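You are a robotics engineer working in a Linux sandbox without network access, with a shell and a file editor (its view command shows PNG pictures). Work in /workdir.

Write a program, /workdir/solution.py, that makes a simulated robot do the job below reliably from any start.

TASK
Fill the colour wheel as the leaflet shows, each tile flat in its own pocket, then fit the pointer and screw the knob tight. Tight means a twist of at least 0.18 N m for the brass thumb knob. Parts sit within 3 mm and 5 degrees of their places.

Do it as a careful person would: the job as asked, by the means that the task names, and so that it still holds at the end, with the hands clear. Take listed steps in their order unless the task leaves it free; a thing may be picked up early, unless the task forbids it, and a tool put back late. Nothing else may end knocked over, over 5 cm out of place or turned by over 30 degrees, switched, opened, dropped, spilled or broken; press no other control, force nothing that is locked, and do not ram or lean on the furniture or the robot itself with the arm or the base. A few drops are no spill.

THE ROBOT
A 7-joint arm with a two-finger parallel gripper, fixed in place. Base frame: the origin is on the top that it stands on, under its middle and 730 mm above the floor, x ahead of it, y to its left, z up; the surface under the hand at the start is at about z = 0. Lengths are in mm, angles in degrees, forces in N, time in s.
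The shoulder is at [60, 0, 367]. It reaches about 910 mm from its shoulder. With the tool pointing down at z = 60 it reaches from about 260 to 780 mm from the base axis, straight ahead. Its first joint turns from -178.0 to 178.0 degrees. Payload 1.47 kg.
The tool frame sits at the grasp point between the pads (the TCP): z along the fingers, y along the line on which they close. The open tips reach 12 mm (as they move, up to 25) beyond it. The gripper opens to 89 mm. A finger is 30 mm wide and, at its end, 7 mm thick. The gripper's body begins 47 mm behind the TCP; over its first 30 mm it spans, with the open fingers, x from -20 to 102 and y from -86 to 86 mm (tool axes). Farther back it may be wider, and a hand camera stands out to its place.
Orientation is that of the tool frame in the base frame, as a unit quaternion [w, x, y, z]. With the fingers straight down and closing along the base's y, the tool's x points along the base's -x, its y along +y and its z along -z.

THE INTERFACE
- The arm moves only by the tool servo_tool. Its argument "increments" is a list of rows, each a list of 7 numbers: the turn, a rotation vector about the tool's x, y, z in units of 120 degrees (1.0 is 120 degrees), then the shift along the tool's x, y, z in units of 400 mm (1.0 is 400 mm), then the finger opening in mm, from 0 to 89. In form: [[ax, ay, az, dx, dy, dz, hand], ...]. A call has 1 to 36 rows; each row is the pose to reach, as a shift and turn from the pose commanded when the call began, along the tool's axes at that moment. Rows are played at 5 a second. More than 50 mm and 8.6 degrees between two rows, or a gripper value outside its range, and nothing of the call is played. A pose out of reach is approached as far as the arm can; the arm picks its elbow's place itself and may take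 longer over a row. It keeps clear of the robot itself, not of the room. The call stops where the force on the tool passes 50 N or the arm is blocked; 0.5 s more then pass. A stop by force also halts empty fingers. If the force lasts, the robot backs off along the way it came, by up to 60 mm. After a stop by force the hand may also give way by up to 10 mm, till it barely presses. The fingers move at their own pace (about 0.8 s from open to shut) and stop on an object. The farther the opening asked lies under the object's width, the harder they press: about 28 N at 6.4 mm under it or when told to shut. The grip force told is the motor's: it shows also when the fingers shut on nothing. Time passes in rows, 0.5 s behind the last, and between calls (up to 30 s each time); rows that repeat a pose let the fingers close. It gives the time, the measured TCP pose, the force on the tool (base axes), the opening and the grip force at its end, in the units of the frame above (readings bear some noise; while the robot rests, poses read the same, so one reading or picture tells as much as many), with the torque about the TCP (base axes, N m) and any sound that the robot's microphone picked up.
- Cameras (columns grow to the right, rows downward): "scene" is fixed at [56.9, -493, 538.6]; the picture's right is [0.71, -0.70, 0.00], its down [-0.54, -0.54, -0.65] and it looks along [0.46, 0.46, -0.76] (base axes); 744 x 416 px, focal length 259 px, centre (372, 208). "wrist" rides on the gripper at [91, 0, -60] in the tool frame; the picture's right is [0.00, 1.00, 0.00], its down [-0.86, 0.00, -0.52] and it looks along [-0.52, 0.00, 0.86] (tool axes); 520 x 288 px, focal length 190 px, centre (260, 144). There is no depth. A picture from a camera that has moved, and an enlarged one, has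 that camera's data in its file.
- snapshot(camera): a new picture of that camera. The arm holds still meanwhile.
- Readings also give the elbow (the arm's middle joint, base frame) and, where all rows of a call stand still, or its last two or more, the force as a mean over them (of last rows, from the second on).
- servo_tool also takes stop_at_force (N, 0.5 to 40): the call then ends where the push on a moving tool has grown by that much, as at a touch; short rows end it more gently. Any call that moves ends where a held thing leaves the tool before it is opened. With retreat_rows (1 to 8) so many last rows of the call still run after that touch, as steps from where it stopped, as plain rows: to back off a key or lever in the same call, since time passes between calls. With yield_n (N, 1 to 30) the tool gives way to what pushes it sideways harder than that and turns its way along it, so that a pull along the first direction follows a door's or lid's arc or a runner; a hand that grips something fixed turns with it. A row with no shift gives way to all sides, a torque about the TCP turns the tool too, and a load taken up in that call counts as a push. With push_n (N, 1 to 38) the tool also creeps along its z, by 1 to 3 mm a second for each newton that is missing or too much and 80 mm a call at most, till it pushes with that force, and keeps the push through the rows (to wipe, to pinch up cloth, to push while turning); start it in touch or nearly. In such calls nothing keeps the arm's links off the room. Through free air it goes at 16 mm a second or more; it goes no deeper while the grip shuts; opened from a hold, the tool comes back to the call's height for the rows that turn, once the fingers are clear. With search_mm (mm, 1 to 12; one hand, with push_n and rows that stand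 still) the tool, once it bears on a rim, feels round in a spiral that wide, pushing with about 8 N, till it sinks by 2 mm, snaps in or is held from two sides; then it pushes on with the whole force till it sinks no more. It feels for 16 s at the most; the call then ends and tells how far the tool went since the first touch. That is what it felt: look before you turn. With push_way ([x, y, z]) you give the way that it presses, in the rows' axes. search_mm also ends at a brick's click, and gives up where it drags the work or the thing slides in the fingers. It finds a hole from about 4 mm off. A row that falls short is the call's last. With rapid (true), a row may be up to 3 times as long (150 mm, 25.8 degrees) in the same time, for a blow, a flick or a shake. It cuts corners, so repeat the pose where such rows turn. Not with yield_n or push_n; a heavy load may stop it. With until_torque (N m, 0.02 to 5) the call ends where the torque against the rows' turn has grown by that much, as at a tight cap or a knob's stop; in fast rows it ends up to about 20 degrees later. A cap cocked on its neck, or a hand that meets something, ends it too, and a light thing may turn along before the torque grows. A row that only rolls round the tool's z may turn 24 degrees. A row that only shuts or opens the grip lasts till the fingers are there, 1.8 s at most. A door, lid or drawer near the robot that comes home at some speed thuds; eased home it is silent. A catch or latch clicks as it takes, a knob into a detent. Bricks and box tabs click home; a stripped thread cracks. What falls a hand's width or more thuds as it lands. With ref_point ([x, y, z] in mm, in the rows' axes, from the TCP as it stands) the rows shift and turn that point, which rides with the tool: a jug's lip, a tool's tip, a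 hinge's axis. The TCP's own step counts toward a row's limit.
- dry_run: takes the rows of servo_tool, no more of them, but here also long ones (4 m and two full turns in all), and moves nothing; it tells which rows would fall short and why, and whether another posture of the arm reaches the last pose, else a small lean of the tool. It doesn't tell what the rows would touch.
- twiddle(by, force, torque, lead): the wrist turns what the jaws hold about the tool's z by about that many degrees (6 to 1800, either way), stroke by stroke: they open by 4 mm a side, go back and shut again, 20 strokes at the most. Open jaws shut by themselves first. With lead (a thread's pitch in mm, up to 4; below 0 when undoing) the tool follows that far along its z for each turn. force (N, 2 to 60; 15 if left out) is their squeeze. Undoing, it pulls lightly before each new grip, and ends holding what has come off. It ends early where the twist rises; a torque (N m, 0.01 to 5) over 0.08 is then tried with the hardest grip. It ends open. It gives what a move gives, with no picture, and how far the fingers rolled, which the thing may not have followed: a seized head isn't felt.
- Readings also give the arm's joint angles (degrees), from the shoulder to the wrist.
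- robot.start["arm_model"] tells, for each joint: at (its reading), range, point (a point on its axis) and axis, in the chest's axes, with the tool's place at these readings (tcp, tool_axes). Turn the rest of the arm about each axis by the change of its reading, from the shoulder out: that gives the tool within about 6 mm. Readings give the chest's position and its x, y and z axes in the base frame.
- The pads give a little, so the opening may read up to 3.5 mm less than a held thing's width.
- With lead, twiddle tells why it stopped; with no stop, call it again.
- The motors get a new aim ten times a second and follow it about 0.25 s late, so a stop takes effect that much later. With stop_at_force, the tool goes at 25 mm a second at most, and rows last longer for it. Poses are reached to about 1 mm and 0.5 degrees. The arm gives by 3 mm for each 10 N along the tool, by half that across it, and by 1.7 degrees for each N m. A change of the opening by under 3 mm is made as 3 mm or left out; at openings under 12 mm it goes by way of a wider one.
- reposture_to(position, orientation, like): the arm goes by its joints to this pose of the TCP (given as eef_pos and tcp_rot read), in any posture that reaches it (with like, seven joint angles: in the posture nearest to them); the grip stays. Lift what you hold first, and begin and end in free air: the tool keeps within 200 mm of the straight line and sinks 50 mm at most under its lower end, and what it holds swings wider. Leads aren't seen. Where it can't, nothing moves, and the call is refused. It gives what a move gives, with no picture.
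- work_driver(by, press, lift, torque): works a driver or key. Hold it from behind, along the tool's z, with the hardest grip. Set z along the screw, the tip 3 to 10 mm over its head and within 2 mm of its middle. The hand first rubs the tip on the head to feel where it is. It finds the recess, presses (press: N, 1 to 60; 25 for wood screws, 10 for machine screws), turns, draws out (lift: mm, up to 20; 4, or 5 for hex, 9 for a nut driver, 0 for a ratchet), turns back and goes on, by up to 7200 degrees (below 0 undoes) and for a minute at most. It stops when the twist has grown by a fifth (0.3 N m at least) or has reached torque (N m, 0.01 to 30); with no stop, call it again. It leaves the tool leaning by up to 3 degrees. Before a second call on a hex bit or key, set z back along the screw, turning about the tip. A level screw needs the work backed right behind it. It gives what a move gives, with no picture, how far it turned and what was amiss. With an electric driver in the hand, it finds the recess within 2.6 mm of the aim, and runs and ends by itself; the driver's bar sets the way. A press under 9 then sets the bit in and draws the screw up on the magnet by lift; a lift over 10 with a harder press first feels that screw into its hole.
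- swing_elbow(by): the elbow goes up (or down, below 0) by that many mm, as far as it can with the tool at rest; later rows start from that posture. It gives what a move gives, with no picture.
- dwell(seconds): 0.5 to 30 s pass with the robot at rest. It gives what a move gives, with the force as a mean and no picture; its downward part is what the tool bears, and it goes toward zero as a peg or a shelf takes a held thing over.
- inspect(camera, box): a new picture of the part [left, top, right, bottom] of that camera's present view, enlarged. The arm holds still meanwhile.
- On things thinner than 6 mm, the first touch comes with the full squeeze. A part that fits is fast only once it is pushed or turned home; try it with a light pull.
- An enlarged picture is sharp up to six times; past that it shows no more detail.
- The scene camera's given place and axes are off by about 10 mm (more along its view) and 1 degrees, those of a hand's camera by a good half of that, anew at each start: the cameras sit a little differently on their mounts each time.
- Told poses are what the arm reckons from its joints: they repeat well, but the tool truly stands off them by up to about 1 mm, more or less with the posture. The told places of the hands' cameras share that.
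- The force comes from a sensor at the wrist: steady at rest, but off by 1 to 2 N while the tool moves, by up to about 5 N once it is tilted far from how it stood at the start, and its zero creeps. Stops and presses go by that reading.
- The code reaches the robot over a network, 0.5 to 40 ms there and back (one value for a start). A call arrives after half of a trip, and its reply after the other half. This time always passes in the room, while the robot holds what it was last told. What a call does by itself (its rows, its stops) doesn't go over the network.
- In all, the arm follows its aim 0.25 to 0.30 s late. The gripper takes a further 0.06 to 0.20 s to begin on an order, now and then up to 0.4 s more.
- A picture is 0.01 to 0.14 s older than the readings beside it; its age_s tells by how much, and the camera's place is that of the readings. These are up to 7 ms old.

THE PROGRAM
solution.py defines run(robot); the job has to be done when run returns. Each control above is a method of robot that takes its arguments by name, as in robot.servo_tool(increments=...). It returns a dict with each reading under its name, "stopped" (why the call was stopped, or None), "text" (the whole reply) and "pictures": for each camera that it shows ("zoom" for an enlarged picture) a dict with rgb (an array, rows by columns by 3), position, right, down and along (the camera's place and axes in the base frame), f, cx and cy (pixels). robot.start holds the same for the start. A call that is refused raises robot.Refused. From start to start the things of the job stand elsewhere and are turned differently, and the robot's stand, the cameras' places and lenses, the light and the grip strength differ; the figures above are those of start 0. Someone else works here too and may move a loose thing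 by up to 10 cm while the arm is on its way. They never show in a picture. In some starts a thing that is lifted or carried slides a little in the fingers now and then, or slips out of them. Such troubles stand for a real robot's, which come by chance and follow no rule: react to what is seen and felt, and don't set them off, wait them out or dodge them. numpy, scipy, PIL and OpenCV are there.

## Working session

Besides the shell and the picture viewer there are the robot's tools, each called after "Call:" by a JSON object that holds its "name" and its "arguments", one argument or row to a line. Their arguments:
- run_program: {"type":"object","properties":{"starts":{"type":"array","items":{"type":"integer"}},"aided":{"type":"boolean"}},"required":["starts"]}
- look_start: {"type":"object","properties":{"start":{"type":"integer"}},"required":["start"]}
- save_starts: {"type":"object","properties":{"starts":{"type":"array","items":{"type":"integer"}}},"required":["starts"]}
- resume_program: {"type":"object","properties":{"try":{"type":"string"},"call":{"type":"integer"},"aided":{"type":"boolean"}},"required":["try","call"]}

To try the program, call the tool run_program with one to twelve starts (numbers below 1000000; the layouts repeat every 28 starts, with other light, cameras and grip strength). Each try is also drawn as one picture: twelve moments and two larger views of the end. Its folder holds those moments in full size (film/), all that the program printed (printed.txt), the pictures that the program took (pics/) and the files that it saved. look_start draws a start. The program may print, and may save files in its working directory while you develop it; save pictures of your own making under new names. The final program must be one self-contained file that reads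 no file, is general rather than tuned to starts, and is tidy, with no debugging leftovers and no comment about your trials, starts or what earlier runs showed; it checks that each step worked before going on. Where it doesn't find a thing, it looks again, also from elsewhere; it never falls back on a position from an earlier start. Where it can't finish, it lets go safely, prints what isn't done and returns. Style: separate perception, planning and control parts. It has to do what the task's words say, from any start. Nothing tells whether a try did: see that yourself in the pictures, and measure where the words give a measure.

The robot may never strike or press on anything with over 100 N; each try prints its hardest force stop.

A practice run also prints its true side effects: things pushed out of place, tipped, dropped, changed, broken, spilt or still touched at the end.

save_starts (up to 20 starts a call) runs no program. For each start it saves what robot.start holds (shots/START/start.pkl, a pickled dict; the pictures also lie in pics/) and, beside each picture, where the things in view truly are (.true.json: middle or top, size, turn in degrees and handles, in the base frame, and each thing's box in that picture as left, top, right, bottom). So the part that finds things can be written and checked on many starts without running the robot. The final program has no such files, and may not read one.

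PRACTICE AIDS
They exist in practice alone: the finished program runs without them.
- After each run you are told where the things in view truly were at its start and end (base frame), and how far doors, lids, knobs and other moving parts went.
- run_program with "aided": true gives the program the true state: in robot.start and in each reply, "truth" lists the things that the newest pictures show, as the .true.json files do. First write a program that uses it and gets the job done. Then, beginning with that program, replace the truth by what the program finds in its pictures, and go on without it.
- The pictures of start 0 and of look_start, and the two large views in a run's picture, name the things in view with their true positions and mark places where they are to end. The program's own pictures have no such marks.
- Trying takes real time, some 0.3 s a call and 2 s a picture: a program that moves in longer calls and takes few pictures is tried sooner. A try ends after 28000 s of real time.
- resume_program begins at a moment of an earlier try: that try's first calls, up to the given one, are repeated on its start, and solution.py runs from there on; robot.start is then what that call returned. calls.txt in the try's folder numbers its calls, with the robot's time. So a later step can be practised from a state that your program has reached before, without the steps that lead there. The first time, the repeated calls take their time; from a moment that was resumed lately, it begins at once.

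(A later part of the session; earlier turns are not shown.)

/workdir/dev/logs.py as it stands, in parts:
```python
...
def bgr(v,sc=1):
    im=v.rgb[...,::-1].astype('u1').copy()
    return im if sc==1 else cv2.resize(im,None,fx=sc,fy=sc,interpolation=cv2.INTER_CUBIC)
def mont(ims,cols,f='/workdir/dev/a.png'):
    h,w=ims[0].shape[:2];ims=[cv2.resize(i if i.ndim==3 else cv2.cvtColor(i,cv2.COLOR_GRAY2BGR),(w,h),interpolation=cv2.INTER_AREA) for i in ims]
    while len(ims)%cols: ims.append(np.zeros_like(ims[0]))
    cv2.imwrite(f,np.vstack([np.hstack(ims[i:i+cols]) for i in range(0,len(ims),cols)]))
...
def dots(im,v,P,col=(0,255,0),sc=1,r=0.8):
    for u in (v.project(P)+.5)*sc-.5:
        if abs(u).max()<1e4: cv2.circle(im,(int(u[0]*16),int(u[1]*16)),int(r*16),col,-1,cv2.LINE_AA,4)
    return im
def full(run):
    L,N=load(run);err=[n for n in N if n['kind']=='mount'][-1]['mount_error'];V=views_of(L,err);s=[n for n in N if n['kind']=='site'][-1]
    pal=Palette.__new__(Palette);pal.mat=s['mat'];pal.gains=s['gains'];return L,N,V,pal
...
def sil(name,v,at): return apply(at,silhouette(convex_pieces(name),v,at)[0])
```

```bash
cd /workdir/runs; head -c 9000 017_start3/trace.txt
```

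```text
3 t4  straighten [ 14.1 -21.7   0.  136.2  -0.4  65.5 -89.5]
11 t17  straighten [ 53.9  -4.    2.9 156.2 -25.5  22.3  75. ]
14 t21 mount [-3.15  2.09 -7.47 -0.01 -0.59 -0.26] [0.95 0.98 0.96 0.96 0.93]
22 t38 survey {'blue': 0.5, 'red': 1.1, 'yellow': 1.7, 'green': 1.7, 'violet': 1.4, 'orange': 1.4, 'red violet': 1.6, 'red orange': 1.3, 'yellow orange': 1.6, 'yellow green': 1.9, 'blue green': 2.1, 'blue violet': 1.5, 'blue tint': 0.7, 'red tint': 0.8, 'yellow tint': 0.7, 'green tint': 1.5, 'violet tint': 1.4, 'orange tint': 0.9, 'pointer': 0.4, 'knob': 0.8}
26 t48 measure blue 2 [264.75 591.42  11.83] yaw -17.24 tilt 0.66 1.00
26 t48  grip blue pitch 0.00 [  71.  626.   48. -108.    0.    0.] [ 59. 393.  70.  41.  -0.  -0.]
28 t53  pre [-0.11  0.62  0.03  0.08 -0.13 -0.04] 0.98
32 t66  straighten [ 56.6   7.4   2.4 144.7  -0.3  28.1 -40.7]
33 t66  held 1 [-0.27  0.29 -0.02 -0.   -0.    0.76] 0.90
33 t66  wheel [ 0.32 -0.15  0.39 -0.05 -0.23  0.11] 0.93
36 t70  held 1 [ 0.44  0.12  0.06 -0.04 -0.12 -0.36] 0.99
36 t70  wheel [-0.3   0.02  0.42  0.   -0.08 -0.05] 0.96
38 t74  touch blue (0, 0) [-0.75  0.03  3.14 -0.1   0.16 -0.13] 13.70
41 t76  held 1 [ 0.18 -0.03  0.09 -0.05 -0.13  0.15] 0.97
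41 t76  wheel [ 0.15  0.04  0.71 -0.01 -0.13 -0.06] 0.93
43 t80  touch blue (0, 0) [-0.41 -0.32  3.31 -0.1  -0.01  0.09] 13.70
46 t82  held 1 [ 0.09 -0.04  0.08 -0.05 -0.13 -0.05] 0.92
46 t82  wheel [-0.   -0.04  0.43  0.01 -0.14  0.07] 0.97
48 t86  touch blue (-0.7, 0) [-0.91  0.2   2.64 -0.14 -0.13 -0.04] 13.70
51 t89  held 1 [ 0.11 -0.03  0.08 -0.06 -0.15  0.17] 0.91
51 t89  wheel [ 0.05 -0.04  0.57 -0.01 -0.16 -0.02] 0.96
53 t92  touch blue (0.7, 0) [ 0.65  0.07  4.12  0.31 -0.    0.15] 13.70
56 t95  held 1 [ 0.1   0.12  0.07 -0.06 -0.15  0.61] 0.90
56 t95  wheel [-0.06  0.1   0.55 -0.02 -0.1   0.02] 0.91
58 t98  touch blue (0, 0.7) [ 0.3  -0.42  4.58  0.2  -0.13 -0.23] 13.70
60 t100  held 1 [ 0.01 -0.07  0.08 -0.07 -0.17 -0.19] 0.90
60 t100  wheel [-0.18  0.12  0.54 -0.01 -0.11  0.05] 0.94
62 t103  touch blue (0, -0.7) [ 0.37  0.32  4.15 -0.22  0.07  0.02] 13.70
65 t106  held 1 [ 0.08 -0.    0.06 -0.06 -0.16  0.3 ] 0.90
65 t106  wheel [-0.13 -0.22  0.62 -0.03 -0.08 -0.06] 0.94
67 t110  touch blue (0, 0) [-0.82  0.2   2.75 -0.04  0.12  0.22] 13.70
69 t112 PRINT setback: the blue does not go in
72 t115  held 1 [-0.31 -0.06  0.04 -0.08 -0.21  0.36] 0.81
72 t115  wheel [ 0.38 -0.03  0.27 -0.05 -0.2  -0.06] 0.93
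75 t119  held 1 [ 0.39  0.01  0.02 -0.06 -0.16 -0.21] 0.94
75 t119  wheel [-0.04 -0.06  0.65 -0.02 -0.17 -0.04] 0.94
77 t123  touch blue (0, 0) [ 0.76  0.42  4.06  0.29 -0.03 -0.11] 13.70
80 t125  held 1 [-0.04  0.05  0.04 -0.05 -0.12  0.4 ] 0.92
80 t125  wheel [-0.17 -0.1   0.66 -0.05 -0.09 -0.09] 0.95
82 t129  touch blue (0, 0) [-0.18 -0.23  3.45  0.12 -0.02  0.31] 13.70
85 t131  held 1 [-0.01 -0.12  0.04 -0.06 -0.16 -0.27] 0.92
85 t131  wheel [ 0.13  0.15  0.49 -0.01 -0.15  0.12] 0.96
87 t135  touch blue (-0.7, 0) [-1.24  0.05  2.17 -0.24  0.18 -0.07] 13.70
91 t140  let go
92 t140  wheel [-0.05  0.14  0.32 -0.02 -0.18  0.01] 0.90
92 t140  seated blue [-0.42 -0.13  0.19  0.18  0.03  0.09] 0.97
96 t146 measure red 2 [263.93 449.04  12.04] yaw 1.32 tilt 0.72 0.96
96 t146  grip red pitch 0.00 [ 66. 493.  48.   6.  -0.  -0.] [ 40. 265.  70. -91.   0.   0.]
98 t150  pre [-0.39 -0.54 -0.11 -0.27 -0.05  0.24] 1.00
100 t155 PRINT setback: the fingers shut to 0.0 mm on the red
103 t159  let go
107 t164 measure red 2 [283.7  482.95  12.4 ] yaw -3.33 tilt 0.18 0.94
107 t164  grip red pitch 0.00 [ 65. 532.  48.  62.  -0.  -0.] [ 40. 265.  70. -31.  -0.   0.]
109 t168  pre [ 0.53 -0.81 -0.44 -0.09  0.33  0.08] 0.96
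113 t178  held 1 [ 0.23 -0.59 -0.06 -0.75 -0.63  0.37] 0.89
113 t178  wheel [ 0.16  0.21 -0.14 -0.11 -0.04 -0.07] 0.93
116 t183  held 1 [-0.43  0.56  0.1  -0.21 -0.18 -0.25] 0.95
116 t183  wheel [-0.38  0.45  0.21  0.04  0.01  0.11] 0.85
118 t186  touch red (np.float64(-2.4582722796399894), np.float64(0.8466979385551908)) [ 1.09 -0.43  4.62  0.   -0.18 -0.15] 13.70
118 t186 SPOIL
121 t190  let go
122 t190  wheel [ 0.07 -0.03  0.05 -0.01 -0.02  0.05] 0.94
122 t190  seated red [-0.11 -0.5   0.38 -0.6   0.42 -0.23] 0.98
126 t201  straighten [-51.8  -4.   -5.1 162.7  19.2  42.9  77.9]
127 t201 measure green 2 [ 181.1  -130.36   15.79] yaw -9.59 tilt 9.04 0.69
127 t201  grip green pitch 30.00 [-46. 179.  56.  -5.  -4.  23.] STAGE
129 t207  pre [ 1.55 -0.02 -0.39  0.13 -0.13  8.22] 0.54
129 t207 PRINT setback: the green is no longer where it was
134 t215 measure green 2 [ 180.91 -130.39   15.85] yaw -9.18 tilt 8.95 0.68
134 t215  grip green pitch 30.00 [-44. 176.  55.  53. -30.  12.] [ 49. 454.  74.  31. -15.  26.]
136 t222  pre [2.12 0.59 0.09 0.14 0.15 0.41] 0.33
136 t222 PRINT setback: the green is no longer where it was
141 t230 PRINT setback: the green did not show from the side
146 t237 measure green 2 [ 179.95 -129.51   12.45] yaw -9.32 tilt 1.18 0.93
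146 t237  grip green pitch 15.00 [-47. 179.  51.  -2.   1.  15.] [ 48. 452.  73. -29.   7.  13.]
148 t243  pre [ 0.09  1.44 -0.4  -0.2   0.17  0.31] 0.76
152 t253  held 1 [-0.24  1.34  0.15 -0.02 -0.03  0.07] 0.90
152 t253  wheel [ 0.64 -0.63  0.58 -0.31  0.02  0.08] 0.89
155 t258  held 1 [ 0.42  0.32 -0.13 -0.04 -0.05  0.14] 0.78
155 t258  held 4 [-0.63  1.54 -1.14  0.91  1.09 -0.39] 0.88
155 t258  wheel [-0.31  0.26  0.71 -0.32 -0.07 -0.11] 0.80
157 t262  touch green (0, 0) [-0.15 -0.04  4.04  0.02  0.06  0.1 ] 13.70
160 t264  held 1 [ 0.01  0.03 -0.03 -0.09 -0.11 -0.24] 0.82
160 t264  wheel [-0.23  0.06  0.63 -0.25 -0.02 -0.05] 0.81
162 t268  touch green (0, 0) [-0.   -0.21  3.93 -0.15 -0.02 -0.09] 13.70
165 t270  held 1 [ 0.01  0.03 -0.04 -0.06 -0.07  0.08] 0.81
165 t270  wheel [ 0.23 -0.06  0.46 -0.21 -0.06  0.14] 0.81
167 t274  touch green (-0.7, 0) [-0.71  0.79  3.8   0.22 -0.16 -0.09] 13.70
170 t276  held 1 [-0.06 -0.1  -0.04 -0.16 -0.19 -0.3 ] 0.78
170 t276  held 4 [-0.39  0.14 -0.71 -0.38 -0.46 -0.18] 0.79
170 t276  wheel [-0.29  0.13  0.74 -0.2  -0.01 -0.1 ] 0.81
172 t280  touch green (0.7, 0) [ 0.49 -0.83  3.52 -0.05  0.26  0.25] 13.70
175 t283  held 1 [-0.07  0.26  0.05 -0.01 -0.01  0.77] 0.81
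175 t283  wheel [ 0.21 -0.31  0.55 -0.26 -0.03  0.02] 0.78
177 t286  touch green (0, 0.7) [-0.43 -0.64  3.82 -0.07 -0.3   0.02] 13.70
180 t289  held 1 [-0.01 -0.05 -0.04 -0.18 -0.22 -0.46] 0.80
180 t289  wheel [ 0.06  0.11  0.48 -0.24 -0.07  0.08] 0.78
182 t292  touch green (0, -0.7) [ 0.72  0.02  3.81 -0.15 -0.01 -0.13] 13.70
185 t295  held 1 [-0.1   0.26  0.09  0.06  0.08  0.9 ] 0.80
185 t295  held 4 [-0.03  0.2   0.21  0.09  0.11  0.85] 0.80
185 t295  wheel [-0.03  0.1   0.67 -0.23 -0.04 -0.09] 0.83
187 t299  touch green (0, 0) [0.07 0.61 3.55 0.24 0.17 0.15] 13.70
189 t301 PRINT setback: the green does not go in
192 t304  held 1 [-0.39 -0.4   0.07 -0.1  -0.12 -0.09] 0.90
192 t304  wheel [ 0.49 -0.17  0.64 -0.28  0.03  0.08] 0.91
195 t308  held 1 [ 0.44  0.28 -0.06  0.    0.    0.09] 0.81
195 t308  wheel [-0.52  0.17  0.63 -0.29 -0.07 -0.16] 0.79
197 t312  touch green (0, 0) [-0.2  -0.17  3.63 -0.07 -0.04  0.12] 13.70
200 t314  held 1 [ 0.03  0.06 -0.04 -0.03 -0.03 -0.09] 0.79
200 t314  held 4 [-0.13  0.2  -0.24  0.03  0.03 -0.07] 0.79
200 t314  wheel [ 0.06 -0.04  0.6  -0.3  -0.07  0.02] 0.80
202 t318  touch green (0, 0) [ 0.42  0.06  3.55 -0.01 -0.18  0.11] 13.70
205 t321  held 1 [-0.04  0.1   0.02  0.05  0.06  0.23] 0.79
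205 t321  held 4 [-0.06  0.11  0.04  0.13  0.15  0.18] 0.79
205 t321  wheel [ 0.04 -0.01  0.49 -0.28 -0.05 -0.04] 0.79
207 t325  touch green (-0.7, 0) [-0.51  0.8   3.57 -0.03 -0.06 -0.18] 13.70
210 t327  held 1 [ 0.02  0.   -0.05 -0.09 -0.11 -0.06] 0.77
210 t327  held 4 [-0.16  0.14 -0.33 -0.13 -0.15  0.04] 0.78
210 t327  wheel [-0.2  -0.18  0.58 -0.24 -0.08  0.06] 0.81
212 t331  touch green (0.7, 0) [ 0.05 -0.73  3.16 -0.24  0.38 -0.25] 13.70
215 t333  held 1 [-0.02  0.13  0.02 -0.05 -0.06  0.48] 0.77
215 t333  held 4 [-0.03  0.14 -0.03 -0.11 -0.13  0.53] 0.77
215 t333  wheel [ 0.12  0.29  0.57 -0.26 -0.07  0.01] 0.79
217 t338  touch green (0, 0.7) [-0.62 -0.    3.16  0.34 -0.1   0.24] 13.70
220 t340  held 1 [-0.02 -0.02 -0.06 -0.12 -0.14 -0.1 ] 0.76
220 t340  held 4 [-0.29  0.21 -0.49 -0.15 -0.17 -0.03] 0.75
220 t340  wheel [ 0.15  0.29  0.59 -0.27 -0.05 -0.04] 0.78
222 t344  touch green (0, -0.7) [ 0.51  0.18  3.11  0.05 -0.07  0.1 ] 13.70
225 t346  held 1 [-0.13  0.19  0.09  0.15  0.17  0.62] 0.78
225 t346  held 4 [-0.07  0.14  0.24  0.28  0.32  0.52] 0.78
225 t346  wheel [ 0.04 -0.39  0.71 -0.3  -0.06  0.1 ] 0.79
227 t351  touch green (0, 0) [ 0.02  0.19  3.27 -0.35  0.02 -0.05] 13.70
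229 t353 PRINT setback: the green does not go in
232 t356  held 1 [-0.46 -0.38  0.12 -0.07 -0.08  0.2 ] 0.88
232 t356  wheel [-0.    0.08  0.53 -0.28  0.05 -0.04] 0.90
235 t360  held 1 [ 0.47  0.31 -0.01  0.05  0.06  0.06] 0.80
235 t360  held 4 [0.55 0.23 0.13 0.07 0.08 0.  ] 0.80
235 t360  wheel [-0.11 -0.05  0.61 -0.26 -0.03  0.08] 0.81
237 t364  touch green (0, 0) [-0.2   
```

```bash
cd /workdir/dev; cat logs.py; cat src/40_* src/45_*
```

```text
import pickle,glob,sys,json,re
sys.path.insert(0,'/workdir/dev')
from sol import *
np.set_printoptions(precision=2,suppress=True,linewidth=170)
def load(run):
    d=glob.glob(f'/workdir/runs/*{run}')[-1] if not run.startswith('/') else run
    L=pickle.load(open(d+'/log.pkl','rb'));N=pickle.load(open(d+'/notes.pkl','rb'))
    for n,k,r in L:
        for p in (r.get('pictures') or {}).values(): p['rgb']=cv2.imdecode(p['rgb'],1)
    return L,N
def tool_of(r): return pose(Rotation.from_quat(np.roll(r['tcp_rot'],-1)).as_matrix(),r['eef_pos'])
def views_of(L,err):
    st=L[0][2];tm=inv(tool_of(st))@camera_pose(st['pictures']['wrist']);out={};op=89
    for i,(n,k,r) in enumerate(L):
        op=r.get('opening',op)
        if 'eef_pos' in r: T=tool_of(r)
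        if i and r.get('pictures'):
            p=list(r['pictures'].values())[0];c=camera_pose(p)
            out[i]=View(p,c) if k.get('camera')=='scene' else View(p,T@tm@err,T,op)
    return out
def bgr(v,sc=1):
    im=v.rgb[...,::-1].astype('u1').copy()
    return im if sc==1 else cv2.resize(im,None,fx=sc,fy=sc,interpolation=cv2.INTER_CUBIC)
def mont(ims,cols,f='/workdir/dev/a.png'):
    h,w=ims[0].shape[:2];ims=[cv2.resize(i if i.ndim==3 else cv2.cvtColor(i,cv2.COLOR_GRAY2BGR),(w,h),interpolation=cv2.INTER_AREA) for i in ims]
    while len(ims)%cols: ims.append(np.zeros_like(ims[0]))
    cv2.imwrite(f,np.vstack([np.hstack(ims[i:i+cols]) for i in range(0,len(ims),cols)]))
def truth(s):
    T={}
    for c in ('scene','wrist'):
        for t in json.load(open(f'/workdir/shots/{s%28}/pics/000_{c}.true.json'))['things']: T[t['name'].removesuffix(' tile')]=t
    return T
def dots(im,v,P,col=(0,255,0),sc=1,r=0.8):
    for u in (v.project(P)+.5)*sc-.5:
        if abs(u).max()<1e4: cv2.circle(im,(int(u[0]*16),int(u[1]*16)),int(r*16),col,-1,cv2.LINE_AA,4)
    return im
def full(run):
    L,N=load(run);err=[n for n in N if n['kind']=='mount'][-1]['mount_error'];V=views_of(L,err);s=[n for n in N if n['kind']=='site'][-1]
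    pal=Palette.__new__(Palette);pal.mat=s['mat'];pal.gains=s['gains'];return L,N,V,pal
def recal(run):
    L,N,V,pal=full(run);V=views_of(L,np.eye(4));views=[V[i] for i in sorted(V) if V[i].tool is not None][:5]
    e,w,s=calibrate_mount(views,[find_wheel(v) for v in views]);return L,N,views_of(L,e),pal
def crop(v,marks,centre,half,size=390,sc=5):
    im=bgr(v,sc);im=(255*(im/255.)**0.7).astype('u1')
    for P,col in marks: dots(im,v,P,col,sc,r=1.6*half/24/v.pixel_size(centre)/6+0.4)
    u=(v.project(centre)+.5)*sc;h=int(half/v.pixel_size(centre)*sc)
    return cv2.resize(cv2.getRectSubPix(im,(2*h,2*h),tuple(u)),(size,size),interpolation=cv2.INTER_AREA)
def sil(name,v,at): return apply(at,silhouette(convex_pieces(name),v,at)[0])
# ======================================================================================
# Planning: reach and clearance
# ======================================================================================

DOWNWARD = turn(x=180)
ROW_SHIFT, ROW_TURN = 45.0, 8.0
CRUISE_HEIGHT = 100.0      # the hand and its load travel above this, and so above all loose things
BACK_OFF = 40.0            # the length of the straight way in to a grip and out of it
FINGER_GAP = 11.0          # the room beside each finger on the way in
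REGRIP_COST = 45.0         # what it costs to set a part down and take it again


class Arm:
    """The arm's kinematics, for many poses at once."""

    def __init__(self, start):
        model = start["arm_model"]
        chest = pose(np.array(start["chest axes"]).T, start["chest position"])
        self.rest = np.array(model["at"])
        self.limits = np.array(model["range"])
        self.points = apply(chest, model["point"])
        self.axes = unit(np.array(model["axis"]) @ chest[:3, :3].T)
        self.tool = chest @ pose(np.array(model["tool_axes"]).T, model["tcp"])
        self.shoulder = self.points[0]

    def forward(self, joints):
        """The tool's pose and each joint's point and axis."""
        rotation, offset = np.eye(3)[None], np.zeros((len(joints), 3))
        points, axes = [], []
        for angle, point, axis in zip(np.radians(joints - self.rest).T, self.points, self.axes):
            points.append(rotation @ point + offset)
            axes.append(np.broadcast_to(rotation @ axis, offset.shape))
            rotation = rotation @ Rotation.from_rotvec(angle[:, None] * axis).as_matrix()
            offset = points[-1] - rotation @ point
        moved = np.tile(np.eye(4), (len(joints), 1, 1))
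        moved[:, :3, :3], moved[:, :3, 3] = rotation, offset
        return moved @ self.tool, np.stack(points, 1), np.stack(axes, 1)

    def inverse(self, tools):
        """Elbow-up joint angles for these poses, the joints' points, and which are reached."""
        polar = self.to_polar(tools)
        joints = np.tile([0.0, 20, 0, 120, 0, 40, 0], (len(tools), 1))
        joints[:, 0], joints[:, 6] = polar[:, 0], -polar[:, 3]
        upright = 1e-4 * np.array([0, 0, 1, 0, 0.5, 0, 0])
        for _ in range(30):
            reached, points, axes = self.forward(joints)
            turned = tools[:, :3, :3] @ reached[:, :3, :3].transpose(0, 2, 1)
            error = np.c_[(tools - reached)[:, :3, 3] / 300, Rotation.from_matrix(turned).as_rotvec()]
            effect = np.concatenate([np.cross(axes, reached[:, None, :3, 3] - points) / 300, axes], 2)
            step = np.linalg.solve(effect @ effect.transpose(0, 2, 1) + np.diag(upright + 2e-3),
                                   effect @ error[..., None] - (upright * np.radians(joints))[..., None])
            step = np.degrees(step[..., 0])
            joints += step / np.maximum(1, np.abs(step).max(axis=1, keepdims=True) / 20)
            joints = np.clip(joints, self.limits[:, 0], self.limits[:, 1])
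        return joints, points, norm(error, axis=1) < 0.004

    def strain(self, joints):
        """A cost that grows as the arm nears its limits, stretches out or twists."""
        _, _, roll, elbow, forearm, _, hand = np.abs(joints.T)
        return (np.maximum(elbow - 172, 0) * 2 + np.maximum(38 - elbow, 0) * 2
                + np.maximum(-35 - joints[:, 1], 0) + np.maximum(hand - 110, 0) * 0.5
                + hand * 0.02 + (roll + forearm) * 0.08)

    def to_polar(self, tools):
        """Bearing, radius and height about the shoulder, the hand's twist, and its lean."""
        offsets = tools[:, :2, 3] - self.shoulder[:2]
        bearings = bearing(offsets.T)
        local = Rotation.from_euler("z", -bearings[:, None], degrees=True).as_matrix() @ tools[:, :3, :3]
        lean = unit(np.cross(-UP, local[:, :, 2])) * angle_between(-UP, local[:, :, 2])[:, None]
        upright = Rotation.from_rotvec(-lean, degrees=True).as_matrix() @ local
        return np.c_[bearings, norm(offsets, axis=1), tools[:, 2, 3],
                     bearing(upright[:, :, 0].T), lean[:, :2]]

    def from_polar(self, polar):
        around, radius, height, twist = polar[:, :4].T
        rotations = (Rotation.from_euler("z", around[:, None], degrees=True)
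                     * Rotation.from_rotvec(np.c_[polar[:, 4:], 0 * around], degrees=True)
                     * Rotation.from_euler("z", twist[:, None], degrees=True))
        tools = np.tile(np.eye(4), (len(polar), 1, 1))
        tools[:, :3, :3] = rotations.as_matrix() @ DOWNWARD[:3, :3]
        tools[:, :3, 3] = np.c_[self.shoulder[0] + radius * np.cos(np.radians(around)),
                                self.shoulder[1] + radius * np.sin(np.radians(around)), height]
        return tools


@dataclass
class Solid:
    """A box about its pose whose sides are grown by a radius; with no width, a cylinder."""
    pose: np.ndarray
    half: tuple
    radius: float = 0.0

    def distance(self, points):
        beyond = np.abs((points - self.pose[:3, 3]) @ self.pose[:3, :3]) - self.half
        sideways = (norm(np.maximum(beyond[..., :2], 0), axis=-1)
                    + np.minimum(beyond[..., :2].max(axis=-1), 0) - self.radius)
        return (np.hypot(np.maximum(sideways, 0), np.maximum(beyond[..., 2], 0))
                + np.minimum(np.maximum(sideways, beyond[..., 2]), 0))


def block(frame, xs, ys, zs):
    low, high = np.array([xs, ys, zs], float).T
    return Solid(frame @ shift(*(low + high) / 2), tuple((high - low) / 2))


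def cylinder(frame, radius, bottom, top):
    return Solid(frame @ shift(z=(bottom + top) / 2), (0, 0, (top - bottom) / 2), radius)


TABLE = block(np.eye(4), (-2000, 2000), (-2000, 2000), (-100, 0))
ROBOT_STAND = [block(np.eye(4), (-140, 140), (-135, 225), (70, 104)), cylinder(np.eye(4), 112, 0, 75),
               cylinder(shift(60, 0), 78, 100, 440), cylinder(shift(-100, 190), 50, 100, 1000)]


def wheel_solids(wheel):
    return [cylinder(wheel, WHEEL_RADIUS, 0, WALL_TOP), cylinder(wheel, PILLAR_RADIUS, 0, PILLAR_TOP),
            cylinder(wheel, STUD_RADIUS, 0, STUD_TOP)]


def part_solids(name, placed, doubt=0.0):
    if name == "pointer":
        return [block(placed, (-BLADE_LENGTH, BLADE_LENGTH), (-7 - doubt, 7 + doubt), (0, BLADE_THICKNESS)),
                cylinder(placed, HUB_RADIUS + doubt, 0, HUB_HEIGHT)]
    if name == "knob":
        return [cylinder(placed, KNOB_RADIUS + doubt, 0, KNOB_HEIGHT)]
    return [cylinder(placed, 22 + doubt, 0, TILE_THICKNESS), cylinder(placed, PEG_RADIUS + doubt, 0, PEG_TOP)]


def leaflet_solid(leaflet, mat):
    """The leaflet with its stand; if it has not been seen, all the space where it may be."""
    if leaflet is None:
        return block(mat @ shift(0, MAT_SIZE[1] / 2 + 15, -MAT_TOP) @ turn(x=LEAFLET_LEAN),
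                     (-290, 290), (0, LEAFLET_SIZE[1] + 25), (-250, 0))
    half = LEAFLET_SIZE[0] / 2 + 5
    return block(leaflet, (-half, half), (-10, LEAFLET_SIZE[1] + 5), (-250, 4))


def mat_solids(mat):
    """The mat, and the space well beyond it, where walls and other desk things may stand."""
    x, y = np.array(MAT_SIZE) / 2
    far, up = 2000, (-100, 2000)
    solids = [block(mat, (-x, x), (-y, y), (-MAT_TOP, 0)), block(mat, (-far, far), (y + 210, far), up)]
    for end in (mat, mat @ np.diag([-1.0, 1, 1, 1])):
        solids += [block(end, (x + 260, far), (-far, far), up), block(end, (x + 80, far), (y + 90, far), (0, 200))]
    return solids


def steps_between(start, end, longest=ROW_SHIFT, widest=ROW_TURN):
    """Poses along the straight way from start to end, no more than one row apart."""
    step = difference(start, end)
    count = int(np.ceil(max(norm(step[:3]) / longest, norm(step[3:]) / widest, 1e-3)))
    return [start @ nudge(step * k / count) for k in range(1, count + 1)]


def sight_room(target, directions):
    """How far the lines of sight that leave a target in these directions pass from the robot's stand."""
    heights = np.array([90.0, 110, 160, 220, 300])[:, None, None] - target[2]
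    points = target + directions * heights / np.maximum(directions[:, 2:], 0.2)
    return np.min([solid.distance(points) for solid in ROBOT_STAND], axis=(0, 1))


def grips_on(name):
    """The tool poses, in a part's frame, that pinch its handle; and by how much each is pitched."""
    handle = handle_of(name)
    spins = (0, 180) if name == "pointer" else range(0, 360, 10)
    pitches = (0, 15, -15, 30, -30) + {"pointer": (), "knob": (45, 60)}.get(name, (-38, 45))
    grips = []
    for spin, pitch in itertools.product(spins, pitches):
        sine, cosine = np.sin(np.radians(pitch)), np.cos(np.radians(pitch))
        depth = max((handle.finger_room - (15 - 10 * abs(sine)) * abs(sine)) / cosine, 6.0)
        grips.append(shift(z=handle.height) @ turn(z=spin) @ DOWNWARD @ turn(y=pitch)
                     @ shift(10 * sine, 0, depth - finger_tip(handle.width)))
    return np.array(grips), np.tile(pitches, len(spins))


class Planner:
    """Chooses poses and routes that the arm reaches and that keep clear of the given solids."""

    def __init__(self, arm):
        self.arm = arm

    def assess(self, tools, spheres, solids):
        """For each tool pose: the room between each solid and the spheres or the arm, and the strain."""
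        joints, points, reached = self.arm.inverse(tools)
        centres = spheres[:, :3] @ tools[:, :3, :3].transpose(0, 2, 1) + tools[:, None, :3, 3]
        forearm = [points[:, 3] + (points[:, 4] - points[:, 3]) * part for part in (0, 0.5, 0.75, 1)]
        centres = np.concatenate([centres, np.stack(forearm + [points[:, 6]], 1)], 1)
        radii = np.r_[spheres[:, 3], 90, 55, 55, 55, 55]
        rooms = np.stack([(solid.distance(centres) - radii).min(axis=1) for solid in solids], 1)
        return rooms, np.where(reached, self.arm.strain(joints), np.inf)

    def viewpoint(self, mount, target, distance, slant, others, twist, spheres, solids):
        """A tool pose that shows the target above the fingers.

        The line of sight is about slant off the vertical and keeps away from the other directions.
        """
        sight = (mount @ turn(x=12))[:3, 2]
        leans = [(0, 0)] + [point[:2] for lean in (12, 24, 36, 48) for point in ring(lean, count=8)]
        offset = np.asarray(target[:2]) - self.arm.shoulder[:2]
        polar = np.array([(bearing(offset), 1, 0, spin, *lean)
                          for spin in np.arange(-120, 121, 15) for lean in leans])
        costs, poses = [], []
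        for scale in (1.0, 1.3, 1.7):
            tools = self.arm.from_polar(polar)
            backwards = -tools[:, :3, :3] @ sight
            tools[:, :3, 3] = target + backwards * distance * scale - tools[:, :3, :3] @ mount[:3, 3]
            crowding = sum(np.maximum(slant + 5 - angle_between(backwards, other), 0) for other in others)
            poses.append(tools)
            costs.append(np.abs(angle_between(backwards, UP) - slant) + 2 * crowding
                         + 2 * np.maximum(35 - sight_room(target, backwards), 0)
                         + 0.5 * norm(polar[:, 4:], axis=1) + 40 * (scale - 1)
                         + 0.15 * np.abs(self.arm.to_polar(tools)[:, 3] - twist))
        poses, costs = np.concatenate(poses), np.concatenate(costs)
        best, best_cost = None, np.inf
        for batch in np.array_split(np.argsort(costs), 20):
            if costs[batch[0]] >= best_cost:
                break
            rooms, strain = self.assess(poses[batch], spheres, solids)
            totals = np.where(rooms.min(axis=1) > 15, costs[batch] + strain, np.inf)
            if totals.min() < best_cost:
                best, best_cost = poses[batch[totals.argmin()]], totals.min()
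        if best is None:
            raise Setback(f"no pose to look at {np.round(target)} from")
        return best

    def work_cost(self, tools, opening, solids, rise=5):
        """What it costs to work at each of these poses, drawn back from it, and raised above it."""
        stations = np.concatenate([tools, tools @ shift(z=-BACK_OFF), shift(z=rise) @ tools])
        rooms, strain = self.assess(stations, hand_spheres(opening), solids)
        costs = np.where(rooms.min(axis=1) > 1, strain + np.maximum(10 - rooms, 0).sum(axis=1), np.inf)
        return costs.reshape(3, -1).max(axis=0)

    def choose_grip(self, name, part, seats, solids, tried):
        """The best grip on a part, and the seat it serves: None if it needs a second grip.

        Tool poses that were tried before are shunned, and make one more regrip less welcome.
        """
        grips, pitches = grips_on(name)
        width, tools = handle_of(name).width, part @ grips
        picking = self.work_cost(tools, width + 2 * FINGER_GAP, solids) + 0.4 * np.abs(pitches)
        for tool in tried:
            if norm(tool[:3, 3] - part[:3, 3]) < 60:
                picking += 0.4 * np.maximum(50 - angle_between(tools[:, :3, 0], tool[:3, 0]), 0)
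        if not np.isfinite(picking).any():
            raise Setback(f"no grip on the {name} is in reach")
        steady = np.abs(pitches) <= (0 if name == "knob" else 30)
        placing = np.full((len(seats) + 1, len(grips)), np.inf)
        placing[-1] = REGRIP_COST * (10 if name == "pointer" else 1 + len(tried))
        for row, seat in enumerate(seats):
            placing[row, steady] = (self.work_cost(seat @ grips[steady], width + FINGER_GAP, solids, rise=70)
                                    + 3 * np.maximum(np.abs(pitches[steady]) - 15, 0))
        seat, grip = np.unravel_index((picking + placing).argmin(), placing.shape)
        return grips[grip], (*seats, None)[seat]

    def choose_rest(self, name, held, near, mat, solids):
        """A pose on a free patch of the mat where a held part can be set down and taken again."""
        reach = norm(np.vstack(convex_pieces(name))[:, :2], axis=1).max() + 12
        spots = level_grid((0, 0), 420, 20, 0).reshape(-1, 3)
        spots = apply(mat, spots[(np.abs(spots[:, :2]) < np.array(MAT_SIZE) / 2 - reach).all(axis=1)])
        standing = [solid for solid in solids if solid.pose[2, 3] > MAT_TOP]
        room = np.min([solid.distance(spots + 5 * UP) for solid in standing], axis=0)
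        radius = norm(spots[:, :2] - self.arm.shoulder[:2], axis=1)
        costs = (3 * np.maximum(reach - room, 0) + 0.2 * np.maximum(np.abs(radius - 450) - 130, 0)
                 + 0.01 * norm(spots - near, axis=1))
        choices = list(itertools.product(np.argsort(costs)[:25], range(0, 360, 30)))
        rests = np.array([shift(*spots[spot]) @ turn(z=spin) for spot, spin in choices])
        totals = (self.work_cost(rests @ inv(held), handle_of(name).width + 2 * FINGER_GAP, solids)
                  + [costs[spot] for spot, _ in choices])
        if not np.isfinite(totals).any():
            raise Setback(f"no place to set the {name} down")
        return rests[totals.argmin()]

    def route(self, start, goal, spheres, solids):
        """The rows of a short way from start to goal, at cruising height and clear of the solids."""
        first, last = self.arm.to_polar(np.array([start, goal]))
        cruise = CRUISE_HEIGHT + max((spheres[:, 3] - spheres[:, :3] @ end[2, :3]).max() for end in (start, goal))
        top = max(first[2], last[2], cruise)
        heights = sorted({cruise, top, top + 40, top + 100, max(top, 340)})
        shapes = itertools.product(heights, (0, 0.5, 1), (0, 80, -80), (0, 70))
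        routes = [self.trace(first, last, *shape) for shape in shapes]
        lengths = [np.r_[0, np.cumsum(norm(np.diff(route[:, :3, 3], axis=0), axis=1))] for route in routes]
        effort = [length[-1] + 3 * route[:, 2, 3].max() for length, route in zip(lengths, routes)]
        best, least_lack = None, 8.0
        for index in np.argsort(effort, kind="stable"):
            route, length = routes[index], lengths[index][:, None]
            rooms, strain = self.assess(route, spheres, solids)
            wanted = np.minimum(rooms[0] + 0.1 * length, rooms[-1] + 0.1 * (length[-1] - length))
            lack = np.max(np.minimum(wanted, 12) - 2 - rooms) if np.isfinite(strain[1:]).all() else np.inf
            if lack < least_lack:
                best, least_lack = route, lack
            if lack <= 0:
                break
        if best is None:
            raise Setback(f"no clear way to {np.round(goal[:3, 3])}")
        return self.thin_out(best)

    def trace(self, first, last, height, curve, bow, stand_off):
        """Close poses that rise to a height, cross over and come down.

        The crossing is straight at curve 0 and goes round the arm's base at 1, bowed outwards by bow.
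        An end near the base is left or reached from stand_off farther out.
        """
        lifted, arrived = first.copy(), last.copy()
        for end in (lifted, arrived):
            end[1] += stand_off * (end[1] < 330)
            end[2] = max(end[2], height)
        ends = self.arm.from_polar(np.array([lifted, arrived]))
        count = int(max(apart(*ends)[0] / 12, np.abs(arrived - lifted)[[0, 3, 4, 5]].sum() / 2.5)) + 2
        part = np.linspace(0, 1, count)[:, None]
        across = lifted + (arrived - lifted) * part
        straight = self.arm.to_polar(ends[0] + (ends[1] - ends[0]) * part[..., None])
        across[:, :2] = curve * across[:, :2] + (1 - curve) * straight[:, :2]
        across[:, 1] += bow * np.sin(np.pi * part[:, 0]) * min(1, count / 15)
        rise = np.linspace(first, lifted, int(norm(lifted - first) / 12) + 2)
        fall = np.linspace(arrived, last, int(norm(last - arrived) / 12) + 2)
        return self.arm.from_polar(np.vstack([rise, across, fall]))

    @staticmethod
    def thin_out(route):
        """Keeps poses a row apart, and the doubled ones that mark the corners."""
        rows = [route[0]]
        for here, onward in zip(route[1:], route[2:]):
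            distance, angle = apart(rows[-1], onward)
            corner = max(apart(here, onward)) < 1e-3 and max(apart(rows[-1], here)) > 1e-3
            if distance > ROW_SHIFT or angle > ROW_TURN or corner:
                rows += [here] * (2 if corner else 1)
        return rows[1:] + [route[-1]]


class Site:
    """What is known of the things on the table, and the solids that they put in the way."""

    def __init__(self, wheel, mat):
        self.wheel, self.mat = wheel, mat
        self.leaflet = self.palette = None
        self.fitted, self.sightings, self.pointer_rests = [], [], []

    def unfitted(self):
        return [name for name in PARTS if name not in self.fitted]

    def loose(self):
        return assign_parts(self.unfitted(), self.sightings)

    def solids(self, without=None):
        solids = [TABLE, *ROBOT_STAND, *wheel_solids(self.wheel), *mat_solids(self.mat),
                  leaflet_solid(self.leaflet, self.mat), *self.pointer_rests]
        for name in self.fitted:
            solids += part_solids(name, self.wheel @ seat_of(name))
        for name, sighting in self.loose().items():
            if name != without:
                placed = shift(*sighting.blob.place[:2], MAT_TOP) @ turn(z=bearing(sighting.pose[:, 0]))
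                solids += part_solids(name, placed, doubt=6.0)
        return solids

    def is_open_to(self, view, place):
        """Whether a loose part could lie at this place and be seen there from above."""
        x, y, _ = apply(inv(self.mat), place)
        sight = view.eye - place
        line = place + sight * np.linspace(0, 0.8, 40)[:, None]
        return (abs(x) < MAT_SIZE[0] / 2 + 200 and abs(y + 50) < MAT_SIZE[1] / 2 + 200
                and angle_between(sight, UP) < 58 and sight_room(place, unit(sight)[None])[0] > 0
                and leaflet_solid(self.leaflet, self.mat).distance(line).min() > -5)

    def accepts(self, name, blob):
        """Whether a patch can be this loose part, and is not what is already in the wheel."""
        taken = [*self.fitted, "yellow"] if name == "knob" else self.fitted
        seats = [apply(self.wheel @ seat_of(other), (5, 0, TILE_THICKNESS)) for other in taken
                 if other in TILE_COLOURS and name != "pointer"]
        middle = blob.view.project(blob.place)
        return self.is_open_to(blob.view, blob.place) and all(
            norm(blob.view.back_project(middle, seat[2]) - seat) > 20 for seat in seats)

    def note(self, view):
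        """Replaces what was known of the patch of table that a view shows well by what it shows now."""
        def shown(place):
            around = view.project(place + ring(45.0, count=8))
            return view.shows(around[None]).all() and self.is_open_to(view, place)

        self.sightings = [sighting for sighting in self.sightings if not shown(sighting.blob.place)]
        self.sightings += sight_parts(self.unfitted(), view, self.palette, self.wheel, self.accepts)

    def forget(self, place):
        self.sightings = [sighting for sighting in self.sightings if norm(sighting.blob.place - place) > 30]
```

```bash
cd /workdir/dev; cat src/36_*; cat > t30.py <<'E'
from logs import *
L,N,V,pal=full(sys.argv[1])
ims=[]
for c in map(int,sys.argv[2:]):
    v=V[c];ns=[n for n in N if n['call']==c]
    im=bgr(v,2);im=(255*(im/255.)**0.7).astype('u1')
    for n in ns:
        if n['kind'] in('held','seated','pre'): dots(im,v,sil(n['name'],v,n['pose']),(0,255,0) if n['kind']!='held' else (0,0,255),2,0.8)
    ims.append(im)
mont(ims,2 if len(ims)>1 else 1)
E
python t30.py 017_start3 41 160 152 345
```

```text
def silhouette(pieces, view, placed):
    """Samples on the outline that convex pieces show in a view, in their own frame."""
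    samples = []
    for corners in pieces:
        pixels = view.project(apply(placed, corners)).astype(np.float32)
        hull = cv2.convexHull(pixels, clockwise=True, returnPoints=False)[:, 0]
        points, directions = sample_outline(corners[hull], 1.5)
        others = view.cover([other for other in pieces if other is not corners], placed)
        hidden = view.read(cv2.dilate(others, np.ones((5, 5))), view.project(apply(placed, points))[None])[0]
        samples.append((points[hidden == 0], directions[hidden == 0]))
    return tuple(np.vstack(part) for part in zip(*samples))


def likeness(name, view, palette, placed):
    """An image that is higher on this part than on what lies around it."""
    if name == "pointer":
        return 0.6 * darkness(view)
    colours = palette.colours(view, blur=0.5)
    if name == "knob":
        return 4 * brassiness(colours, palette.wood(view, colours))
    inside = colours[view.cover(convex_pieces(name), placed) & view.free > 0]
    if len(inside) < 50:
        raise Setback(f"the {name} is out of sight")
    paint = np.median(inside, axis=0)
    if colour_misfit(name, paint) > 5:
        paint = chroma(np.array(TILE_COLOURS[name], np.float32))
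    return -np.minimum(norm(colours - paint, axis=2) / min(norm(paint), 0.35), 1.2)


def fit_part(name, views, palette, place, spread, reaches, pieces=None):
    """Fits the parameters of place, which gives a part's pose, to its outline in close views."""
    start = place(np.zeros(len(spread)))
    images = [likeness(name, view, palette, start) for view in views]
    paints = [view.rgb if name == "pointer" else opponents(view.rgb * palette.gains) for view in views]
    pieces = pieces or convex_pieces(name)

    def search(poses, reach):
        return [find_edges(view, image, silhouette(pieces, view, at), at, reach, 0.08).centred(paint)
                for view, image, paint, at in zip(views, images, paints, poses)]

    values, shares = fit_edges(search, lambda step: [place(step)] * len(views), spread, reaches)
    return place(values), np.mean(shares)


def refine_lying(name, views, palette, guess, spread=(5, 5, 5, 10, 10, 10)):
    """The pose of a part near a guess, and the share of its outline that agrees."""
    middle = shift(z=handle_of(name).height / 2)
    return fit_part(name, views, palette, lambda step: guess @ middle @ nudge(step) @ inv(middle),
                    spread, (5, 3, 2, 1.2))


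def measure_part(name, blobs, palette):
    """The pose that best explains a part's patches in views from several sides, and its agreement."""
    guesses = []
    for guess, _ in fit_outline(name, blobs, len(KNOB_TURNS) if name == "knob" else 8):
        axes = slice(2 if name == "knob" else 0, 3)
        if all(np.abs(guess - other)[:3, axes].max() > 0.2 for other in guesses):
            guesses.append(guess)
    fits = [refine_lying(name, [blob.view for blob in blobs], palette, guess) for guess in guesses[:6]]
    return max(fits, key=lambda fit: fit[1] - tilt_of(fit[0]) / 1000)


def refine_seated(name, view, palette, seat):
    """The pose of a part near its seat; of a tile, only what stands above the walls is matched."""
    pieces = convex_pieces(name)
    if name in TILE_COLOURS:
        pieces[0][:, 2] = np.maximum(pieces[0][:, 2], WALL_TOP - POCKET_FLOOR - 0.5)
    return fit_part(name, [view], palette, lambda step: seat @ nudge(step),
                    (2, 2, 0.5, 1, 1, 4), (4, 2, 1.2), pieces)


def refine_held(name, view, palette, held, looseness=1.0):
    """The pose in the tool frame of a part that may have slid or swung between the pads."""
    pinch = shift(*apply(held, (0, 0, handle_of(name).height)))

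    def place(step):
        return view.tool @ pinch @ shift(*step[:3]) @ turn(y=step[3]) @ inv(pinch) @ held @ turn(z=step[4])

    spread = (1.0 * looseness, 0.3, 0.15 * looseness ** 2, 0.5 * looseness ** 2, 3 * looseness)
    placed, share = fit_part(name, [view], palette, place, spread, (3 * looseness, 2 * looseness, 2, 1.2))
    return inv(view.tool) @ placed, share
```

View /workdir/dev/a.png

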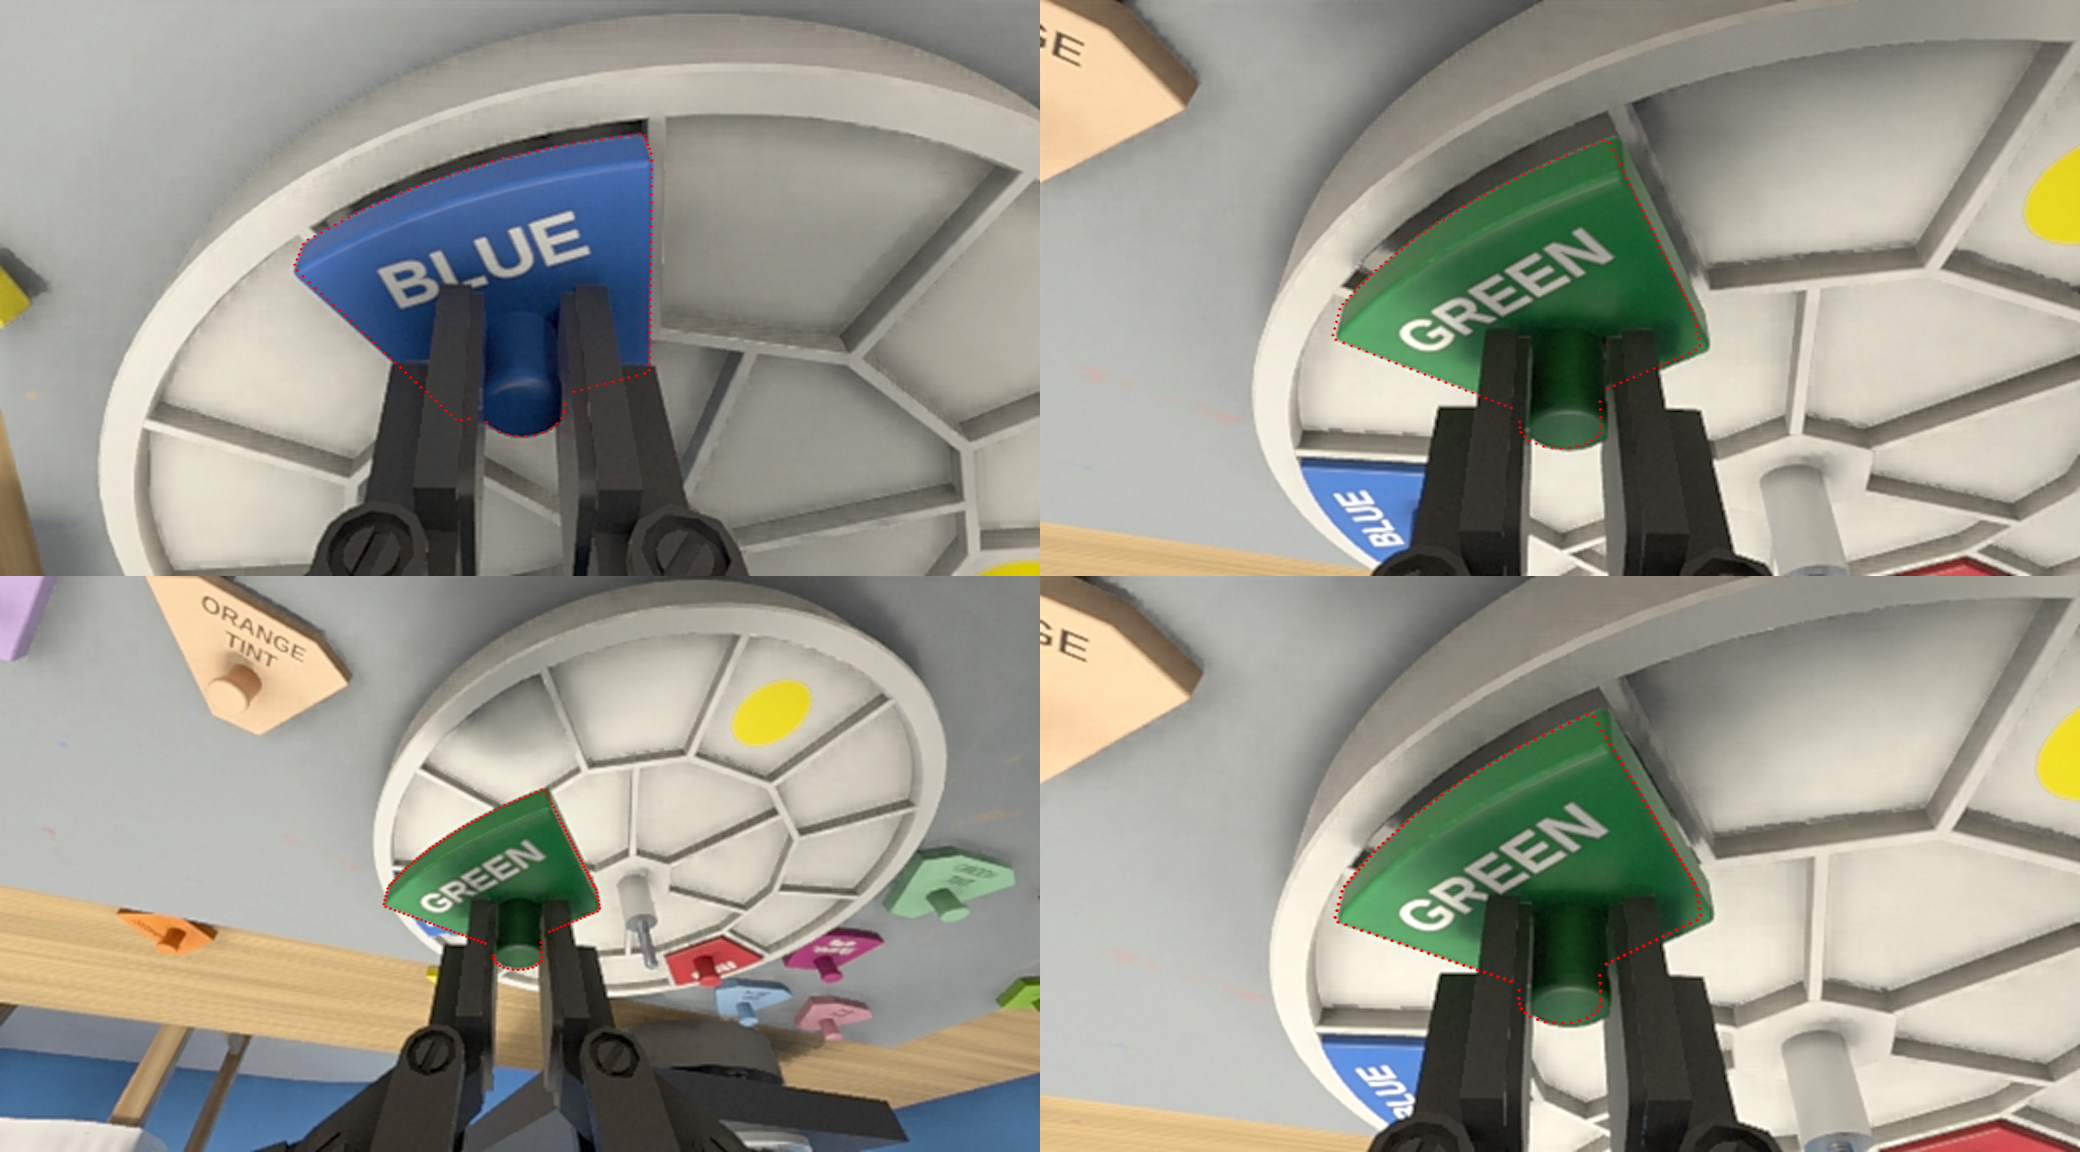

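```bash
cd /workdir/runs; grep -H " mount " */trace.txt | sort -t_ -k2,2 -s | cut -c1-130; sed -n '/^def calibrate_mount/,/^def [a-z]/p' ../dev/src/32_*; sed -n '/^def refine_wheel/,/^def [a-z]/p' ../dev/src/32_*;  sed -n '/^def fit_edges/,/^def [a-z]/p' ../dev/src/30_*
```

```text
015_start0/trace.txt:14 t19 mount [-2.7  12.76 11.36 -0.18  0.33  0.32] [0.97 0.96 0.97 0.95]
017_start11/trace.txt:15 t20 mount [  0.6    3.05 -13.69   0.18   0.32   0.15] [0.95 0.99 0.95 0.97 0.93]
016_start11/trace.txt:15 t20 mount [  0.81   3.93 -13.42   0.26   0.24   0.29] [0.94 0.98 0.96 0.97 0.92]
017_start12/trace.txt:14 t21 mount [-2.59 -2.31  1.71 -0.08 -0.41  0.1 ] [0.95 0.99 0.98 0.94 0.96]
015_start15/trace.txt:13 t18 mount [-1.2  -1.14  6.13  0.33  0.33 -0.04] [0.96 0.95 0.97 0.97 0.98]
016_start15/trace.txt:15 t22 mount [-0.93 -1.17  6.3   0.32  0.3  -0.06] [0.97 0.96 0.98 0.97 0.98]
017_start15/trace.txt:16 t22 mount [-1.32 -1.66  6.04  0.26  0.41  0.05] [0.96 0.97 0.98 0.97 0.96]
017_start24/trace.txt:14 t20 mount [-0.44 -2.65  3.72 -0.29 -0.15  0.29] [0.97 0.99 0.98 0.96]
015_start3/trace.txt:14 t20 mount [-2.79  2.43 -7.56 -0.02 -0.52 -0.33] [0.96 0.99 0.94 0.96 0.92]
016_start3/trace.txt:14 t21 mount [-2.65  2.36 -7.61 -0.04 -0.55 -0.33] [0.95 0.99 0.96 0.96 0.93]
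017_start3/trace.txt:14 t21 mount [-3.15  2.09 -7.47 -0.01 -0.59 -0.26] [0.95 0.98 0.96 0.96 0.93]
016_start8/trace.txt:16 t23 mount [-3.61 -0.03  0.22 -0.16 -0.38 -0.31] [0.94 1.   0.92 0.97 0.93]
017_start8/trace.txt:16 t23 mount [-4.04  0.42  0.27 -0.21 -0.36 -0.26] [0.94 0.99 0.92 0.97 0.96]
def calibrate_mount(views, guesses):
    """Finds how the hand camera truly sits, from views of the wheel taken in different poses.

    Returns the correction to the camera's pose, the wheel's pose and the views' agreement.
    """
    wheel = laid_flat(guesses[-1], MAT_TOP)
    marks = ring(WHEEL_RADIUS, WALL_TOP, 6)

    def place(values):
        seen_from = inv(nudge(values[:6]))
        return [view.camera @ seen_from @ inv(view.camera) @ wheel @ level_nudge(values[6:])
                for view in views]

    def disagreement(values):
        return np.concatenate([view.project(apply(at, marks)) - view.project(apply(guess, marks))
                               for view, at, guess in zip(views, place(values), guesses)]).ravel()

    spread = (8, 8, 8, 1, 1, 1, 30, 30, 5)
    rough = solve(disagreement, np.zeros(9), spread, tolerance=2.0, rounds=15)
    values, shares = fit_edges(wall_search(views, ()), lambda step: place(rough + step),
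                               spread, (8, 5, 3, 2, 1.5))
    values += rough
    return nudge(values[:6]), wheel @ level_nudge(values[6:]), shares


def woodiness(view):
def refine_wheel(view, guess, filled, reaches, spread=(20, 20, 0.01, 0.01, 0.01, 10)):
    """The pose of the wheel near a guess, and the share of its edges that agree."""
    values, (share,) = fit_edges(wall_search([view], filled), lambda step: [guess @ nudge(step)],
                                 spread, reaches)
    return guess @ nudge(values), share


def find_wheel(view, filled=()):
def fit_edges(search, place, spread, reaches):
    """Fits parameters so that a model meets its edges, searching ever closer round it.

    place(values) gives the model's pose for each view; search(poses, reach) gives the Edges
    of each view. Returns the values and, for each view, the share of edges that agree.
    """
    values = np.zeros(len(spread))
    for reach in reaches:
        found = search(place(values), reach)

        def residuals(trial):
            return np.concatenate([edges.errors(at) for edges, at in zip(found, place(trial))])

        values = solve(residuals, values, spread, tolerance=reach / 5)
    return values, [edges.agreement(at, reaches[-1] / 2) for edges, at in zip(found, place(values))]


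def level_nudge(values):
```

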